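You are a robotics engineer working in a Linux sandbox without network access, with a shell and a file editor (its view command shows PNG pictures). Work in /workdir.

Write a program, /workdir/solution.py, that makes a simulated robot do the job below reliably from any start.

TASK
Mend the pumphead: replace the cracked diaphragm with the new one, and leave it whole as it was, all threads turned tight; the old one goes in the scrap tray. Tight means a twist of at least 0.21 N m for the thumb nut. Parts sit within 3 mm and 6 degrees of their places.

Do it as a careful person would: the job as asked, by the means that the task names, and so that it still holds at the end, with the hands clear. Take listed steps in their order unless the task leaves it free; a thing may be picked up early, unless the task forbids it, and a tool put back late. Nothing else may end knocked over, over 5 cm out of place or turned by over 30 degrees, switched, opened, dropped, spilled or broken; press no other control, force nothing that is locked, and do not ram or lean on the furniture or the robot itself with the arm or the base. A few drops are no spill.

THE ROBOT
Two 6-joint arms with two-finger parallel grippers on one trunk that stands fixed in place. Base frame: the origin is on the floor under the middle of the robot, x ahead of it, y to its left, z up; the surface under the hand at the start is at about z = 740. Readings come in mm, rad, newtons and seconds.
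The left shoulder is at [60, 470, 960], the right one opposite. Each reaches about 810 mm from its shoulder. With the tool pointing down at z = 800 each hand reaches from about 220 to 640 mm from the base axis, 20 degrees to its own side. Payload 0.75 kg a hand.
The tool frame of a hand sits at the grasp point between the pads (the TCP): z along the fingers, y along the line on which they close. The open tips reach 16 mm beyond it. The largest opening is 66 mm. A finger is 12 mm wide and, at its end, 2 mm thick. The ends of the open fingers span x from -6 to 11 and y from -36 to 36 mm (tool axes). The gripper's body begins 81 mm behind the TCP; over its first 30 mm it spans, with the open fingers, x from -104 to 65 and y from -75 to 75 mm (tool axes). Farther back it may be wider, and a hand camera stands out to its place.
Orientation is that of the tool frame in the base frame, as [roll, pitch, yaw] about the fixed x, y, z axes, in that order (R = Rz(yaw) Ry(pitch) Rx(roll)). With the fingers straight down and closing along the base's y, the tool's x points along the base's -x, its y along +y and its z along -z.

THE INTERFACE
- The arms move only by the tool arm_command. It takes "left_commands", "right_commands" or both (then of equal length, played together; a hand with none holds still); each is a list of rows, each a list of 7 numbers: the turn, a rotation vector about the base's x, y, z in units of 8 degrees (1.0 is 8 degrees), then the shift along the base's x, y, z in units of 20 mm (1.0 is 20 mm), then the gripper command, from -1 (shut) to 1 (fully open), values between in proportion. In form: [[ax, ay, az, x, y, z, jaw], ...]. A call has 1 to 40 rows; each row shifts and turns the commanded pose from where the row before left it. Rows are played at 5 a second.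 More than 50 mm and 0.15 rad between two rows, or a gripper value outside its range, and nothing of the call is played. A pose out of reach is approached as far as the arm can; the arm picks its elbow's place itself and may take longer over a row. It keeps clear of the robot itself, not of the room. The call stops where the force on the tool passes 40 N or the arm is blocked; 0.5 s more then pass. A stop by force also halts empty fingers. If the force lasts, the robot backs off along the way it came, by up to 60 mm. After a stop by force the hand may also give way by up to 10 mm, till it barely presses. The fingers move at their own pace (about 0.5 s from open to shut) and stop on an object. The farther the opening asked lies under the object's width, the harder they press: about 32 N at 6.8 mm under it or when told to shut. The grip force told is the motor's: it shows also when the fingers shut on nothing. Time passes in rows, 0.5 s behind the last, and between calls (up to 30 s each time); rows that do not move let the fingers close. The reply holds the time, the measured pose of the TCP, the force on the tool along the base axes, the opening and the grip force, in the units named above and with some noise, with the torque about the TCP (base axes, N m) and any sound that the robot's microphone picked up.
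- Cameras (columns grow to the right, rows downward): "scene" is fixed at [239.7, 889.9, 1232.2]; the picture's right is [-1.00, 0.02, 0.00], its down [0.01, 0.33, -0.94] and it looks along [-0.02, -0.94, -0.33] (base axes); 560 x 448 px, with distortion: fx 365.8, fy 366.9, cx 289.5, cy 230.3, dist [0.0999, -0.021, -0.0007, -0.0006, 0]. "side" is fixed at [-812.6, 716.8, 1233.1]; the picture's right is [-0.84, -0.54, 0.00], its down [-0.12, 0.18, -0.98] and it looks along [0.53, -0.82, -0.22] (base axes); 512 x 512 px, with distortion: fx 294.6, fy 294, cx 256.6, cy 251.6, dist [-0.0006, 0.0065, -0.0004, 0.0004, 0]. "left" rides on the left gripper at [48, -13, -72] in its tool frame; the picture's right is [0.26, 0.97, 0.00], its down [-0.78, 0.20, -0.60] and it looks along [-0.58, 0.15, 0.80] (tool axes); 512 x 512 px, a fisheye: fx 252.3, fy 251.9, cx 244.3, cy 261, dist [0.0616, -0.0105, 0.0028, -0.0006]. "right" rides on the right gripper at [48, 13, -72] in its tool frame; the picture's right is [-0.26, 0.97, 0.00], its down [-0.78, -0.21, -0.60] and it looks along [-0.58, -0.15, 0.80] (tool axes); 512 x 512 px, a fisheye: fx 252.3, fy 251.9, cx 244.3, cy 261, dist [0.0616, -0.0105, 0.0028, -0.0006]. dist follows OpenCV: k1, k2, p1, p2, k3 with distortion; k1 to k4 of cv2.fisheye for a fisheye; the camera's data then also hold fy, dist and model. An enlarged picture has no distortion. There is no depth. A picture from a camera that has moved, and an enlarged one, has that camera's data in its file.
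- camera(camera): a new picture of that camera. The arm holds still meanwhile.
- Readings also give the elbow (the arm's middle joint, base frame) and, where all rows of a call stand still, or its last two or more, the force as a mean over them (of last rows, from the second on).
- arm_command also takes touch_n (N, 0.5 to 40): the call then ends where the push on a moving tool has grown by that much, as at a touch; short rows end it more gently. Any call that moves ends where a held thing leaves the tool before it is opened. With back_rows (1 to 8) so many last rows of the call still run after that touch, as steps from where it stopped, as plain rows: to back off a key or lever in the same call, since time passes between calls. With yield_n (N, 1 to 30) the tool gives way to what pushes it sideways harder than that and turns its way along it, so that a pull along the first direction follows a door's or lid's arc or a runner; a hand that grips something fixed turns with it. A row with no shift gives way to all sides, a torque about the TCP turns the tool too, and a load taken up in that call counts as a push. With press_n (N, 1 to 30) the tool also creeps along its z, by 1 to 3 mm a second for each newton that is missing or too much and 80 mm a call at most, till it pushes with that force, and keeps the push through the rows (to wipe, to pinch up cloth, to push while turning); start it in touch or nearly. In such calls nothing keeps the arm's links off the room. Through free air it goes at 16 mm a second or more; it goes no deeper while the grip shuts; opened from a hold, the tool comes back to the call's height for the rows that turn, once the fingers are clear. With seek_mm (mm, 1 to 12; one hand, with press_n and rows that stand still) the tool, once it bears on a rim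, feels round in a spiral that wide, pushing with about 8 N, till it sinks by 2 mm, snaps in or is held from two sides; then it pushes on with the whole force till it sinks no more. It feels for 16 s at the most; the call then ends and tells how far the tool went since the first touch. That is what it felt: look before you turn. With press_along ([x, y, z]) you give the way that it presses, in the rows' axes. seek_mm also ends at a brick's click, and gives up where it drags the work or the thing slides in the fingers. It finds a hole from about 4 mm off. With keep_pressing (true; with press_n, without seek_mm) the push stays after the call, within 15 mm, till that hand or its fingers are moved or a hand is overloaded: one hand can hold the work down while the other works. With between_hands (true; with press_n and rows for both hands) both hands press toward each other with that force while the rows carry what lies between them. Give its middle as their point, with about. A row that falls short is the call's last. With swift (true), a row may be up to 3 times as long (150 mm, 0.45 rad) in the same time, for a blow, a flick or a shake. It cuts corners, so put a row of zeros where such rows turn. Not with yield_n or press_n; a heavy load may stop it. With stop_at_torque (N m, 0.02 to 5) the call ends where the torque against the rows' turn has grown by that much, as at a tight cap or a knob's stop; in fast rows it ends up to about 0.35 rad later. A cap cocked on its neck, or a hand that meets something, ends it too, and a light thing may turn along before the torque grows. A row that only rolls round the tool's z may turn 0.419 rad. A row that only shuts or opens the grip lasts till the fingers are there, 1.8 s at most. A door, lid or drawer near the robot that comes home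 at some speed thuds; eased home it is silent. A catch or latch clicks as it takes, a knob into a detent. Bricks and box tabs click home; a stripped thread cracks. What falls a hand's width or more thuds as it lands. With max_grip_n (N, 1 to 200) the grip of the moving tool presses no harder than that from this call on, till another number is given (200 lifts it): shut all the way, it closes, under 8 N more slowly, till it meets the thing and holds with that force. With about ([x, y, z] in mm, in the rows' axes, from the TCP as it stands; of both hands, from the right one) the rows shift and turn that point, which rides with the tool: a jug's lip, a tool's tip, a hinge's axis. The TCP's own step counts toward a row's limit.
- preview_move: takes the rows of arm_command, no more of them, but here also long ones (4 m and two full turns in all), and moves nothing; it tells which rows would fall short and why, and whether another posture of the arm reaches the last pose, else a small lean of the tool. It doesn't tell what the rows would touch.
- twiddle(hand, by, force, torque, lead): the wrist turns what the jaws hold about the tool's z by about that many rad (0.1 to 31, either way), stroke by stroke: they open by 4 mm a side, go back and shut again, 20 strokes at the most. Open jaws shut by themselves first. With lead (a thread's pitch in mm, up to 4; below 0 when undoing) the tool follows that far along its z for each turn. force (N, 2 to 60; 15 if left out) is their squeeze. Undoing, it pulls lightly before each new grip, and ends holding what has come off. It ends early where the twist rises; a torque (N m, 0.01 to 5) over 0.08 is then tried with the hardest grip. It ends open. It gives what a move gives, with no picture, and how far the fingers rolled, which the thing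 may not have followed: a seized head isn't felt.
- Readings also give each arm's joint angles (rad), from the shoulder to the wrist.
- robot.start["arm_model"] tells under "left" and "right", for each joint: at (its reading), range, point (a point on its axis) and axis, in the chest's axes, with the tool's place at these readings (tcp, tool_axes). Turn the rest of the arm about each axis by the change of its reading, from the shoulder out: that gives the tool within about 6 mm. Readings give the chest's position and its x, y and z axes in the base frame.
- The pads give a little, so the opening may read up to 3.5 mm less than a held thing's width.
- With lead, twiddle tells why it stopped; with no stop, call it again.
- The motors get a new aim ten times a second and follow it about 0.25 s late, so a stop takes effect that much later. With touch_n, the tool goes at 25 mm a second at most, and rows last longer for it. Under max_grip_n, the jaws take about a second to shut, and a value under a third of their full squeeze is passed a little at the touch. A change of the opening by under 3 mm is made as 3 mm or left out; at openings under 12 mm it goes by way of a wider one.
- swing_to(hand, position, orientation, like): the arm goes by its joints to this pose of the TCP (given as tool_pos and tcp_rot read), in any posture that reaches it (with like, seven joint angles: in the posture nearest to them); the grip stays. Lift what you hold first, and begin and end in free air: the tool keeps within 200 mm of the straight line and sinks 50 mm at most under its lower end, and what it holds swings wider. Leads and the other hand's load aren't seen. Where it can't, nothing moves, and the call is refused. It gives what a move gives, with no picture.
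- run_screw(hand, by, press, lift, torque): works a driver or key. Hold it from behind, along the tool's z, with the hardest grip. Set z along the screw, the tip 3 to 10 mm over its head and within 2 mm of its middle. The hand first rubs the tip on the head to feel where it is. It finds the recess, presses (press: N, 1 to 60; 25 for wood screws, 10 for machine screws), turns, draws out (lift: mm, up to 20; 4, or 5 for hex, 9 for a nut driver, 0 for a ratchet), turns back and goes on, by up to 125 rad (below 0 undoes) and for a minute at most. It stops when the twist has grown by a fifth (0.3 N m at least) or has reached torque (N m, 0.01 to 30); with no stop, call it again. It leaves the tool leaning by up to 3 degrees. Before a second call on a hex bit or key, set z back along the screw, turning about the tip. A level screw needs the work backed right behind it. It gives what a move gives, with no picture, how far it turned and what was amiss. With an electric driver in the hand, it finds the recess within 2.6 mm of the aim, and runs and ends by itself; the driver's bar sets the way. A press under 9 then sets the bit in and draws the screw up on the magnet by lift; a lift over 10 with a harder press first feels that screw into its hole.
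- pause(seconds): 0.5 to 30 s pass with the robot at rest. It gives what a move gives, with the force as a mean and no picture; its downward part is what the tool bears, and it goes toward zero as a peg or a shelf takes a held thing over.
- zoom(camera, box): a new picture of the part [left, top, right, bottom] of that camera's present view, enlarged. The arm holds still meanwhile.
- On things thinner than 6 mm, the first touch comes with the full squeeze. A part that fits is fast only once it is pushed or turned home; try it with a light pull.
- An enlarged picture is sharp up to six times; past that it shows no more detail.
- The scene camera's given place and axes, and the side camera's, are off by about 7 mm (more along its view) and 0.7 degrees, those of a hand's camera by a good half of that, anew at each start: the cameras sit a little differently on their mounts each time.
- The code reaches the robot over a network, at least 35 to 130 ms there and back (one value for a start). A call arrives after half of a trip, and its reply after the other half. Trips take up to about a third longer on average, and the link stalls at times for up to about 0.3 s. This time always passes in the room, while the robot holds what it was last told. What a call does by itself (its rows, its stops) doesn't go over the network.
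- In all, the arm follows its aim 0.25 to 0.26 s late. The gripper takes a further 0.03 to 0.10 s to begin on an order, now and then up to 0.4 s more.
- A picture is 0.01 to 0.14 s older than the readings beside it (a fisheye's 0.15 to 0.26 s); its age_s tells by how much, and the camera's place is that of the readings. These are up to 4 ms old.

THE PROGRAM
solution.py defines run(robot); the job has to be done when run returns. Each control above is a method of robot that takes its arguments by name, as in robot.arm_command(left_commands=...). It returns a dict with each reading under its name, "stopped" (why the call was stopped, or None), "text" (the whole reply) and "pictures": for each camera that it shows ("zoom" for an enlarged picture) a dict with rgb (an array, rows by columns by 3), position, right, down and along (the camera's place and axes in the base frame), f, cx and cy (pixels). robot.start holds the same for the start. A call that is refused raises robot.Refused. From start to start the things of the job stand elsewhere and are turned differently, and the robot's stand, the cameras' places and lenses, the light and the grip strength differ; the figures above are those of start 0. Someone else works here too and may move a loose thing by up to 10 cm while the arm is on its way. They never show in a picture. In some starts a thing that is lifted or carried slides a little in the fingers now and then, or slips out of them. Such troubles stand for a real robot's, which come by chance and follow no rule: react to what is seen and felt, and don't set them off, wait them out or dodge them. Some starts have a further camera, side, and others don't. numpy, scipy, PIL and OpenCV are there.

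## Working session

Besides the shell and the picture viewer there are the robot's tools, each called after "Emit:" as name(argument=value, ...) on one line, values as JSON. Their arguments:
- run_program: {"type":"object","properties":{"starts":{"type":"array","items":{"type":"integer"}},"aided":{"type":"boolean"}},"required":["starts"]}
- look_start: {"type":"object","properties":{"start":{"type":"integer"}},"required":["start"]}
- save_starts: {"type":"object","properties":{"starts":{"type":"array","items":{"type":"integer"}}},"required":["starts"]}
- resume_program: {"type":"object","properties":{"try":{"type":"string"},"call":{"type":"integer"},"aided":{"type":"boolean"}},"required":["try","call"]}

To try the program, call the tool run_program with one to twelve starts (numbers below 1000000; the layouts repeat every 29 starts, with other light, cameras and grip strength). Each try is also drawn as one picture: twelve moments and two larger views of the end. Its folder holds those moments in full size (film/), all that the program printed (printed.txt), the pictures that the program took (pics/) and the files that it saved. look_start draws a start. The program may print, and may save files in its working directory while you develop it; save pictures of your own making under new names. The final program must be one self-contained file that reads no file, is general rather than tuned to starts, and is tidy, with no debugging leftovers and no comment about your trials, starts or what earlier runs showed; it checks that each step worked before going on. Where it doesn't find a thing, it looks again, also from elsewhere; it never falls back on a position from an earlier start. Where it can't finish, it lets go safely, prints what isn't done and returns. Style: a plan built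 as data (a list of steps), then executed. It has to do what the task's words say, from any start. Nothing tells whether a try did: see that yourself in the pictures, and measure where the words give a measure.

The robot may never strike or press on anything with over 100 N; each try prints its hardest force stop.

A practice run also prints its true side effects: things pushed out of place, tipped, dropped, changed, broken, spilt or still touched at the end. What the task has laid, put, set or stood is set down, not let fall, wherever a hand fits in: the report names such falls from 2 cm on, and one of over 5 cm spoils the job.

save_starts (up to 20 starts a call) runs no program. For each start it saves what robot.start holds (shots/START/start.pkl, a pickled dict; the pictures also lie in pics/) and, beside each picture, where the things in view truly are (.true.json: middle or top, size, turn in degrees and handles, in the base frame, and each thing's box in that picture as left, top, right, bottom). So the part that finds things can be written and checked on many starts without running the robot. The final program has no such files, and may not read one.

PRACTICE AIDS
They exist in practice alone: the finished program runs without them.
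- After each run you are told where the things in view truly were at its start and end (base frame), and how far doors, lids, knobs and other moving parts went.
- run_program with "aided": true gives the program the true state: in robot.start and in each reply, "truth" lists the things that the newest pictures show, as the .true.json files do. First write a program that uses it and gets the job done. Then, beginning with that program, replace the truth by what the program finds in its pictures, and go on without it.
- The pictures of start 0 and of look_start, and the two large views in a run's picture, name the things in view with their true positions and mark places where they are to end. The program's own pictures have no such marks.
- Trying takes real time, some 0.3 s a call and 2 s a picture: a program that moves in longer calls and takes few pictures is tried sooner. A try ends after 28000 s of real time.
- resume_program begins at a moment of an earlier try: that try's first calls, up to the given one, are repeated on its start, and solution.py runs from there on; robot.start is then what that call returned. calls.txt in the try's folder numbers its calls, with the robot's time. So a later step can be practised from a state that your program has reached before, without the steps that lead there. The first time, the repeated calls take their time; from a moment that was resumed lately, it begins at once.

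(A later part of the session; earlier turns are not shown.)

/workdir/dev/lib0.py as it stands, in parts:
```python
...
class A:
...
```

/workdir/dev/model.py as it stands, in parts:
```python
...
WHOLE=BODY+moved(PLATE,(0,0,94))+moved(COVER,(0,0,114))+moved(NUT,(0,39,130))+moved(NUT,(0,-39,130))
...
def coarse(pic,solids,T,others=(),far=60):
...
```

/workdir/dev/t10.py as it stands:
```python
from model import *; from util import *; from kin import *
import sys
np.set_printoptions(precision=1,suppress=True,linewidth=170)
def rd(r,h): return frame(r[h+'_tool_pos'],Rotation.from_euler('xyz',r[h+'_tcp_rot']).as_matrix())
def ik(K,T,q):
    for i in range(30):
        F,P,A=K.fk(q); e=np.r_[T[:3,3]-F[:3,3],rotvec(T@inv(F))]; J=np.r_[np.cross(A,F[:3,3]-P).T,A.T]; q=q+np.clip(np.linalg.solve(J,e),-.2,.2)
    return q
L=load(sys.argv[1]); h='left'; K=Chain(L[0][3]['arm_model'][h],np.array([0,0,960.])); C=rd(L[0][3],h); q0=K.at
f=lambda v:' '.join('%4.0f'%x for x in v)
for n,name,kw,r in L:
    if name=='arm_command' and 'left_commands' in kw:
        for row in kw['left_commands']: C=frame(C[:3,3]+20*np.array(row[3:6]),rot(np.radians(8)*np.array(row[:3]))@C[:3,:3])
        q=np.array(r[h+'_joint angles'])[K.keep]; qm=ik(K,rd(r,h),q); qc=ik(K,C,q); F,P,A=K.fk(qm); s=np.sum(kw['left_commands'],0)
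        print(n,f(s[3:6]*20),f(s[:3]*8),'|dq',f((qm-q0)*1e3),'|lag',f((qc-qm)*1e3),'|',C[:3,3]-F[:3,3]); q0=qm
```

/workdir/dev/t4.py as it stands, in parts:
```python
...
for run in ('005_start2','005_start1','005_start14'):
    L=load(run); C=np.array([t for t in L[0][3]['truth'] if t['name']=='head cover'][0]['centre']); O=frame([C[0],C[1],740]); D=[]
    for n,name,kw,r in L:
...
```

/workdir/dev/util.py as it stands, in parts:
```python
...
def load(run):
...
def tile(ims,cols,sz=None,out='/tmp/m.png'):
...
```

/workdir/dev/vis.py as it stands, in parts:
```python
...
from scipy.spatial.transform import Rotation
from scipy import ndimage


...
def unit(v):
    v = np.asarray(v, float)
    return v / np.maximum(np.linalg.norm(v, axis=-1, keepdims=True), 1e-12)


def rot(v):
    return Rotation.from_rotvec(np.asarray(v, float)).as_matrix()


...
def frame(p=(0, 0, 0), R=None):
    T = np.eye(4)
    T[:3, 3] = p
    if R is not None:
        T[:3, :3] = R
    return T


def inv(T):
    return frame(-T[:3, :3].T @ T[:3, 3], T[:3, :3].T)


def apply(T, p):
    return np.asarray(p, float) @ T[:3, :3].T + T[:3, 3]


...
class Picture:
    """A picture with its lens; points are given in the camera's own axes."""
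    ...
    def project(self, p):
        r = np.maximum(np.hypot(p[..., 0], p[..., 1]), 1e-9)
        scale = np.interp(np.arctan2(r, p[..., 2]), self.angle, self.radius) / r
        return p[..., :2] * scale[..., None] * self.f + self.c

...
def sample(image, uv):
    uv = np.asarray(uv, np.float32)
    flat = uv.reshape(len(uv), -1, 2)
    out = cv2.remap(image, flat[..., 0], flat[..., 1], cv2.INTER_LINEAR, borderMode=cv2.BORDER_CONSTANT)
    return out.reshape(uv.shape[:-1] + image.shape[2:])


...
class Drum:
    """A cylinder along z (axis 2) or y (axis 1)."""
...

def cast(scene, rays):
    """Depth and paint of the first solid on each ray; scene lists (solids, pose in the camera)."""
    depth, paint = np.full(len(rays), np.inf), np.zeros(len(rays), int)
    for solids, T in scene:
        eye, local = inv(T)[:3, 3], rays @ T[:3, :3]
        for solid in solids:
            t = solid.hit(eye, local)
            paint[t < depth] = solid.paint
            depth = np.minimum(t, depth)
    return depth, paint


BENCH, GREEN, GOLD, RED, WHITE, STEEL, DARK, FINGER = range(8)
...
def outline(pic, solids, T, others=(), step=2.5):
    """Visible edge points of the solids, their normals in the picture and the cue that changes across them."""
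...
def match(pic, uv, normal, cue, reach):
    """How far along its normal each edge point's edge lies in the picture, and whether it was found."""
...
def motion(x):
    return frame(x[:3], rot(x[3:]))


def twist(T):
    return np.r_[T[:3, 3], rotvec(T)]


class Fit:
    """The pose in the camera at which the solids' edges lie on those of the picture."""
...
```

```bash
cd /workdir/dev; python3 t10.py '006*'
```

```text
2   30    0  -90    0    0    0 |dq  -51  103  143    1 -256  -53 |lag   -2   11   -2   -2    1    0 | [ 1.3  0.8 -4.2]
3    0    0    0    0    0    0 |dq    0    0    2    0   -1   -0 |lag   -2   11   -4   -3    2    0 | [ 1.6  0.5 -3.6]
4    0  -80    0    0    0    0 |dq  109  218 -329   -1  120  108 |lag   -2    6  -12    0    6    2 | [ 1.9 -0.7  0.6]
5    0    0    0    0    0    0 |dq   -0   -1    0    1   -1   -1 |lag   -2    6  -12   -1    7    2 | [ 1.8 -0.5  0.4]
6    0   80    0    0    0    0 |dq -115 -188  318    1 -114 -111 |lag    3  -18    7   -3   -3    4 | [-1.2  0.3  5.7]
7    0    0    0    0    0    0 |dq    0   -1    1    0   -0    0 |lag    3  -17    6   -3   -3    4 | [-1.   0.1  5.6]
8    0    0  -60    0    0    0 |dq    0   41  109   -1 -177   -1 |lag    3   15   -1   -2   -1    6 | [-1.  -0.1 -6.1]
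9    0    0    0    0    0    0 |dq   -0    0    1    0   -0   -0 |lag    3   14   -2   -3   -1    6 | [-0.8 -0.4 -5.6]
10    0    0   60    0    0    0 |dq   -0  -46  -85    1  165   -1 |lag    3  -13  -20   -3    9    7 | [ 2.1 -3.6 11. ]
11    0    0    0    0    0    0 |dq   -0   -1   -3   -0    3   -0 |lag    3  -12  -17   -3    6    7 | [ 2.  -3.5 10. ]
12   60    0    0    0    0    0 |dq  -91  118 -216    1   74  -89 |lag    1   12  -21   -5   10    2 | [ 2.9 -1.9  0.8]
13    0    0    0    0    0    0 |dq    0    1   -2    0    1    0 |lag    1   11  -19   -5    9    2 | [ 2.7 -1.6  0.6]
14  -60    0    0    0    0    0 |dq   94 -114  200   -1  -71   90 |lag    1  -17    1   -3    1    6 | [0.1 0.3 7. ]
15    0    0    0    0    0    0 |dq    0   -1    1    0   -0    0 |lag    1  -16   -1   -3    2    6 | [0.3 0.1 7. ]
16    0    0  -10    0    0    0 |dq   -0   -2   27    0  -35    1 |lag    1   -4   -8   -3    7    5 | [ 0.8 -0.5  3.7]
17    0    0    0    0    0    0 |dq   -1    0    0    2    1   -1 |lag    1   -4   -8   -5    6    6 | [ 1.  -0.7  3.8]
18    0    0  -10    0    0    0 |dq    1    0   15   -2  -27    0 |lag    1    7   -4   -3    3    6 | [ 0.4 -0.2 -1.8]
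19    0    0    0    0    0    0 |dq   -1    0    1    2    0    1 |lag    1    7   -5   -4    3    5 | [ 0.6 -0.4 -1.5]
20    0    0   20    0    0    0 |dq    1    1  -28   -2   54    1 |lag    0  -15  -16   -2    8    3 | [ 2.4 -2.2 10.8]
21    0    0    0    0    0    0 |dq   -0   -1   -0    1    0   -1 |lag    1  -13  -15   -4    8    4 | [ 2.4 -2.1 10.1]
22    0    0    0    0    0   57 |dq    1   -4   -3   -5    4 1005 |lag   -6  -13   -7   16   -4  -11 | [ 1.8 -2.4  7.5]
23    0    0    0    0    0    0 |dq    0   -0   -1    0    1   -0 |lag   -6  -13   -6   16   -5  -11 | [ 1.8 -2.4  7.2]
24    0    0    0    0    0  -57 |dq   -0   -2    1    4   -4 -1004 |lag    0   -7  -12   -2    7    3 | [ 1.8 -1.5  6.6]
25    0    0    0    0    0    0 |dq   -0   -1   -0   -0    1   -0 |lag    0   -7  -12   -2    6    3 | [ 1.8 -1.6  6.3]
26    0    0    0    0    0  -57 |dq   -1   -1   -1    0    8 -994 |lag    7  -12   -2  -16  -13    7 | [ 2.4 -2.5  5.6]
27    0    0    0    0    0    0 |dq   -0   -1   -0    0   -1   -0 |lag    7  -11   -2  -16  -12    7 | [ 2.2 -2.3  5.2]
28    0    0    0    0    0   57 |dq   -0    0   -2    1   -5  988 |lag    1   -6   -9   -4    4    9 | [ 1.4 -1.2  4.9]
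29    0    0    0    0    0    0 |dq   -0   -0   -0    0    1    3 |lag    1   -5   -8   -4    3    7 | [ 1.4 -1.2  4.7]
30    0    0    0   11    0    0 |dq   57   83 -134 -123  196   76 |lag    3   14  -17   -5    5    9 | [ 2.2 -2.8 -1.4]
31    0    0    0    0    0    0 |dq    0    0   -1   -1   -0    1 |lag    2   14  -16   -4    5    9 | [ 1.9 -2.6 -1.6]
32    0    0    0  -11    0    0 |dq  -57  -75  126  121 -191  -72 |lag    1  -14    0   -1   -1    2 | [-0.1 -0.5  5.8]
33    0    0    0    0    0    0 |dq    0   -1    1    0   -0    0 |lag    1  -13   -1   -1   -0    1 | [ 0.2 -0.6  5.7]
34    0    0    0    0   11    0 |dq  -62   70 -116  136  178  -82 |lag   -1   11  -14    1    3   -6 | [ 2.3 -2.1 -0.9]
35    0    0    0    0    0    0 |dq    0    1   -2   -0    1    0 |lag   -1   10  -12    1    2   -6 | [ 2.1 -1.9 -1.1]
36    0    0    0    0  -11    0 |dq   59  -73  121 -128 -182   78 |lag    4  -11   -3   -9    3    5 | [ 0.3 -0.6  5.6]
37    0    0    0    0    0    0 |dq    0   -1    2   -2   -1    1 |lag    4   -9   -5   -6    4    4 | [ 0.3 -1.   5.5]
38    0  -80    0    0    0  -57 |dq  111  189 -316   -4  117 -887 |lag    7    9  -17  -14   -0    8 | [ 1.7 -3.8  0.5]
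39    0   80    0    0    0   57 |dq -106 -183  311    1 -116  882 |lag   -1  -15    0   -3    2    9 | [0.5 0.9 6.2]
40    0  -80    0    0    0    0 |dq  106  184 -312    0  115  109 |lag    2   14  -25   -1   12    8 | [ 1.4 -3.4  0.2]
41    0   80    0    0    0    0 |dq -105 -185  315   -1 -117  -99 |lag   -3  -13   -3   -2    4   -2 | [1.4 0.8 6.7]
42   35  -93   -9   -2    0  -90 |dq   56  321 -511   25  181 -1514 |lag    6   -5    2  -14  -18    6 | [ 1.8 -2.9  2. ]
43    0   -4   -5    0   -2   -0 |dq   13   -2    6  -20  -33    4 |lag    8   -3   11  -21  -20   17 | [ 1.1 -1.1 -1.6]
44   -1    2   -4    1    0    1 |dq    0    2    8   -8   -5   15 |lag    9   -3   12  -20  -17   13 | [-0.2 -1.1 -1.9]
45   -1    0   -0    0    0   -0 |dq    2    3    4   -1    9   -0 |lag    9   -6    9  -17  -23    9 | [ 0.9 -2.9  0.4]
46    1   -2    2   -1   -0   -0 |dq   -0    1   -1    6   -7   -7 |lag    8  -10    7  -20  -23   12 | [ 1.8 -2.7  3. ]
47    1    0    3   -0   -0    0 |dq   -0    1   -5   -0    4   -0 |lag    8  -14   10  -24  -27   15 | [ 2.5 -2.3  4.4]
48    1    0    1   -0   -0    0 |dq    1   -0   -1   -3   -8    6 |lag    7  -18   14  -24  -23   12 | [ 2.  -0.7  5.6]
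49   -0    2    1    0    0   -0 |dq   -0   -1    8   -1   -4   -1 |lag    6  -22    9  -24  -14   10 | [ 1.9 -0.2  8.7]
50   -0  -50    3   -0    0   -0 |dq   55  182 -361   -6  172   50 |lag    6   -4   -1  -19  -14    9 | [ 2.3 -2.3  2.5]
51    0   -2   -6    0    0    0 |dq   -0   23  -23    2   10    6 |lag    6   -6    5  -15  -21    7 | [ 1.9 -2.9  2.1]
52   -0   -1   -0   -0    0   -0 |dq    0    1   -2    4   -0    0 |lag    5  -10   13  -15  -28    4 | [ 2.1 -2.7  1.9]
53    0    0   -0   -0   -0   -0 |dq    0    1   -1    0    0    0 |lag    5  -14   22  -15  -35    2 | [ 2.3 -2.4  1.7]
54    0    0   -0   -0   -0   -0 |dq   -2   -2   12    3  -19   -4 |lag    6  -17   19  -18  -23    3 | [ 1.  -1.2  3.8]
55   -1    1    2    0    0   -0 |dq   -0   -0    6    1    5   -0 |lag    8  -19    9  -21  -16    5 | [ 0.9 -1.9  7.8]
56   -0   -1    4   -0   -0   -0 |dq    0    2  -19   -1   18    1 |lag   10  -22   18  -24  -28    6 | [ 1.  -2.6  6.9]
57    0   -1   -1   -0   -0   -0 |dq    1   -2    5   -5  -12    1 |lag   10  -24   23  -23  -27    6 | [-0.  -2.1  6.4]
58  -83  140  -80    0    0   50 |dq  -17 -497 1146  -26 -633  863 |lag    5   -7   -4  -15   -3   18 | [ 2.1 -2.   3.8]
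59    2    0   -3   -1    1    0 |dq  -16    0    5   24  -18  -19 |lag    5   -6   -1  -11   -8   15 | [ 1.5 -2.1  2.7]
60   -1   -0   -1   -0    0   -0 |dq    0   -2   11    5  -14   -4 |lag    4   -3   -8  -12    1   14 | [ 2.2 -2.5  3.4]
61    1   -0    1    0    0   -0 |dq   -0   -0    0    0   -0   -0 |lag    4   -0  -16  -12   10   14 | [ 2.9 -3.   4.1]
62    1   -0    1    0    0   -0 |dq   -0    0   -2   -1   13   -2 |lag    4    3  -23  -12    7   15 | [ 4.6 -5.2  4.6]
63    2   -2    0   -0   -0    0 |dq    0   -0   -8    2    1    1 |lag    3    6  -21  -14    2   15 | [ 4.9 -4.8  3. ]
64    0    0   -2    0   -0   -0 |dq   -2   -1    1   -2   -6   -0 |lag    5    9  -20  -15    4   15 | [ 3.8 -4.3  1.4]
65   -1    0   -2    0    0   -0 |dq   -0    1   -2    1    4   -2 |lag    7   11  -18  -16    3   17 | [ 2.8 -4.  -0.2]
```

```bash
cd /workdir/dev; python3 - <<'E'
s=open('vis.py').read()
s=s.replace('''    return Rotation.from_rotvec(np.asarray(v, float)).as_matrix()''','''    return cv2.Rodrigues(np.array(v, float))[0]''')
s=s.replace('''def cast(scene''','''class Wedge:
    """The convex solid between two four-cornered ends."""

    def __init__(self, paint, corners, outline=True):
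        self.paint, self.outline, self.corners = paint, outline, np.array(corners, float)
        self.planes = ConvexHull(self.corners).equations

    def hit(self, eye, rays):
        rate = rays @ self.planes[:, :3].T
        with np.errstate(divide="ignore", invalid="ignore"):
            t = -(self.planes[:, :3] @ eye + self.planes[:, 3]) / rate
        near, far = np.where(rate < 0, t, -np.inf).max(1), np.where(rate > 0, t, np.inf).min(1)
        return np.where((near < far) & (near > 0), near, np.inf)

    def edges(self, eye, step):
        out = []
        for k in range(4):
            for a, b in (self.corners[[k, k + 4]], self.corners[[k, (k + 1) % 4]]):
                n = min(int(3 * np.linalg.norm(b - a) / step), 30)
                out.append(np.c_[np.linspace(a, b, n + 2)[1:-1], np.tile(unit(b - a), (n, 1))])
        return np.vstack(out)


def cast(scene''').replace("from scipy import ndimage","from scipy import ndimage\nfrom scipy.spatial import ConvexHull")
open('vis.py','w').write(s)
E
cat > t11.py <<'E'
from model import *; from util import *
from scipy.optimize import least_squares
np.set_printoptions(precision=2,suppress=True,linewidth=170)
MOUNT={'left':motion(np.array([48.3,-12.8,-72,-.5437,-.4185,1.2645])),'right':motion(np.array([48.3,12.8,-72,-.4483,-.5822,1.7595]))}
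def corners(p,w,sg):
    xa,xb,e,t,xc,s,xd,u=p
    c=np.array([[xa,e,16],[xb,e,16],[xb,e+t,16],[xa,e+t,16],[xc,s,-40],[xd,s,-40],[xd,u,-40],[xc,u,-40]]); c[:,1]=sg*(c[:,1]+w/2); return c
def fingers(p,w):
    return [Wedge(DARK,corners(p,w,sg)) for sg in (-1,1)]+[Drum(FINGER,(p[6]+1,-54),11.5,sorted((sg*(w/2+1),sg*(w/2+25))),1,outline=False) for sg in (-1,1)]
p=np.array([-2,8,0,2,-9,2.5,22,19.])
G=[]
for s in range(29):
    d=pickle.load(open(f'../shots/{s}/start.pkl','rb'))
    for h in MOUNT:
        g=[(Picture(d['pictures'][h]),d[h+'_grip_width'])]
        if s in (1,2,14):
            L=load(f'005_start{s}')
            g+=[(Picture(L[i][3]['pictures'][h]),L[i-1][3][h+'_grip_width']) for i in range(len(L)) if L[i][1]=='camera' and L[i][2]['camera']==h and 10<L[i-1][3][h+'_grip_width']<60]
        G.append([s,h,g,inv(MOUNT[h])])
for it in range(4):
    H=np.eye(8)/4; b=np.zeros(8); offs=[]
    for g in G:
        s,h,ims,T=g
        F=Fit(ims[0][0],fingers(p,ims[0][1]),T,(4,4,4,.3,.3,.3),reaches=(25,20,12,8,4,2) if it==0 else (4,2),prior=inv(MOUNT[h])); g[3]=T=F.pose
        offs.append(twist(inv(T)@inv(MOUNT[h]))); A=[];B=[];r=[]
        for P,w in ims:
            S=fingers(p,w); pts,nor,cue,own=outline(P,S,T); uv=P.project(apply(T,pts)); sh,ok=match(P,uv,nor,cue,4); wt=ok/(1+(sh/(2 if it<2 else .7))**2)
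            J=np.array([((P.project(apply(T@motion(d),pts))-uv)*nor).sum(1) for d in np.eye(6)*1e-4]).T/1e-4
            D=np.zeros((len(pts),8))
            for i,(x,o) in enumerate(zip(pts,own)):
                c=S[o].corners
                for a_,b_ in [(k,k+4) for k in range(4)]+[(k,(k+1)%4) for k in range(4)]:
                    t=(x-c[a_])@(c[b_]-c[a_])/np.sum((c[b_]-c[a_])**2)
                    if np.linalg.norm(c[a_]+t*(c[b_]-c[a_])-x)<1e-6: break
                if i==0 or own[i-1]!=o: dc=np.array([corners(p+e,w,2*o-1)-c for e in np.eye(8)])
                D[i]=(dc[:,a_]*(1-t)+dc[:,b_]*t)@J[i,:3]
            A.append(J*wt[:,None]);B.append(D*wt[:,None]);r.append(sh*wt)
        W=np.diag(1/np.r_[3,3,3,np.radians([.3]*3)]); A=np.vstack(A+[W]); B=np.vstack(B+[np.zeros((6,8))]); r=np.concatenate(r+[-W@twist(MOUNT[h]@T)])
        R=np.c_[B,r]-A@np.linalg.lstsq(A,np.c_[B,r],rcond=None)[0]; H+=R[:,:8].T@R[:,:8]; b+=R[:,:8].T@R[:,8]
        if it==3 and (s in(1,2,14) or F.share<.8): print(s,h,offs[-1]*[1,1,1,57,57,57],round(F.share,2),F.count)
    p=p+np.linalg.solve(H,b); print(p,np.mean(offs,0)[:3],np.std(offs,0)*[1,1,1,57,57,57])
E
python3 t11.py
```

```text
[ -2.11   8.28   0.12   1.47 -13.18   3.35  20.32  23.64] [ 0.27  0.   -0.78] [2.54 2.4  2.63 0.14 0.09 0.21]
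[ -1.77   8.34   0.11   1.52 -18.46   4.7   19.82  25.29] [ 0.33  0.01 -0.94] [2.58 2.4  2.69 0.15 0.11 0.23]
[ -1.75   8.22   0.07   1.65 -20.06   5.    19.66  25.56] [ 0.31  0.   -0.75] [2.65 2.37 3.01 0.13 0.11 0.2 ]
1 left [ 3.74 -1.02 -4.04  0.08 -0.14 -0.02] 0.99 134
1 right [-2.68 -2.71 -1.34 -0.29  0.13  0.13] 0.98 129
2 left [-3.12 -1.33 -1.6   0.12 -0.16 -0.05] 0.72 94
2 right [ 2.44 -2.14 -1.75 -0.32 -0.14  0.4 ] 0.99 134
11 right [-0.4   0.03  4.02  0.07 -0.23 -0.09] 0.6 82
14 left [ 2.6   0.58 -3.27 -0.14  0.03  0.07] 0.7 94
14 right [-2.46  1.2  -2.62 -0.22  0.04  0.19] 0.98 127
15 right [ 1.56  1.24 -3.69 -0.03 -0.14  0.  ] 0.7 94
18 right [-1.26  1.95  5.21  0.03  0.05 -0.03] 0.65 89
[ -1.67   8.24   0.06   1.73 -21.09   5.34  19.54  25.95] [ 0.09 -0.   -0.42] [2.68 2.39 3.31 0.14 0.12 0.18]
```

```bash
cd /workdir/dev; cat > t12.py <<'E'
from model import *; from util import *
import json
ims=[]
for s in (1,28,20,6,26,15,22,3):
    d=pickle.load(open(f'../shots/{s}/start.pkl','rb'))
    C=[t for c in ('scene','left','right','side') for t in json.load(open(f'../shots/{s}/pics/000_{c}.true.json'))['things'] if t['name']=='head cover'][0]['centre']; O=frame([C[0],C[1],740])
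    X,Y=np.meshgrid(np.arange(300,-300,-1.5),np.arange(550,-550,-1.5),indexing='ij'); G=np.dstack([X,Y,0*X]); V=[]
    for h in ('left','right'):
        P=Picture(d['pictures'][h]); F=Fit(P,WHOLE,coarse(P,WHOLE,inv(P.told)@O),(20,20,20,4,4,4)); V.append(sample(P.rgb,P.project(apply(F.pose,G))))
    w=(V[0].max(2)*np.where(Y>-50,2,1)>V[1].max(2)*np.where(Y>-50,1,2)); im=np.where(w[...,None],V[0],V[1]).astype(np.uint8)
    for k in range(-500,501,100): cv2.line(im,(int((550-k)/1.5),0),(int((550-k)/1.5),8),(255,255,0)); cv2.line(im,(0,int((300-k)/1.5)),(8,int((300-k)/1.5)),(255,255,0))
    v=int((300-(250-C[0]))/1.5); cv2.line(im,(0,v),(800,v),(255,0,0)); cv2.putText(im,f'{s} {C[:2]}',(10,25),0,.6,(255,255,0),2); ims.append(im)
tile(ims,2)
E
python3 t12.py
```

```text
(no output)
```

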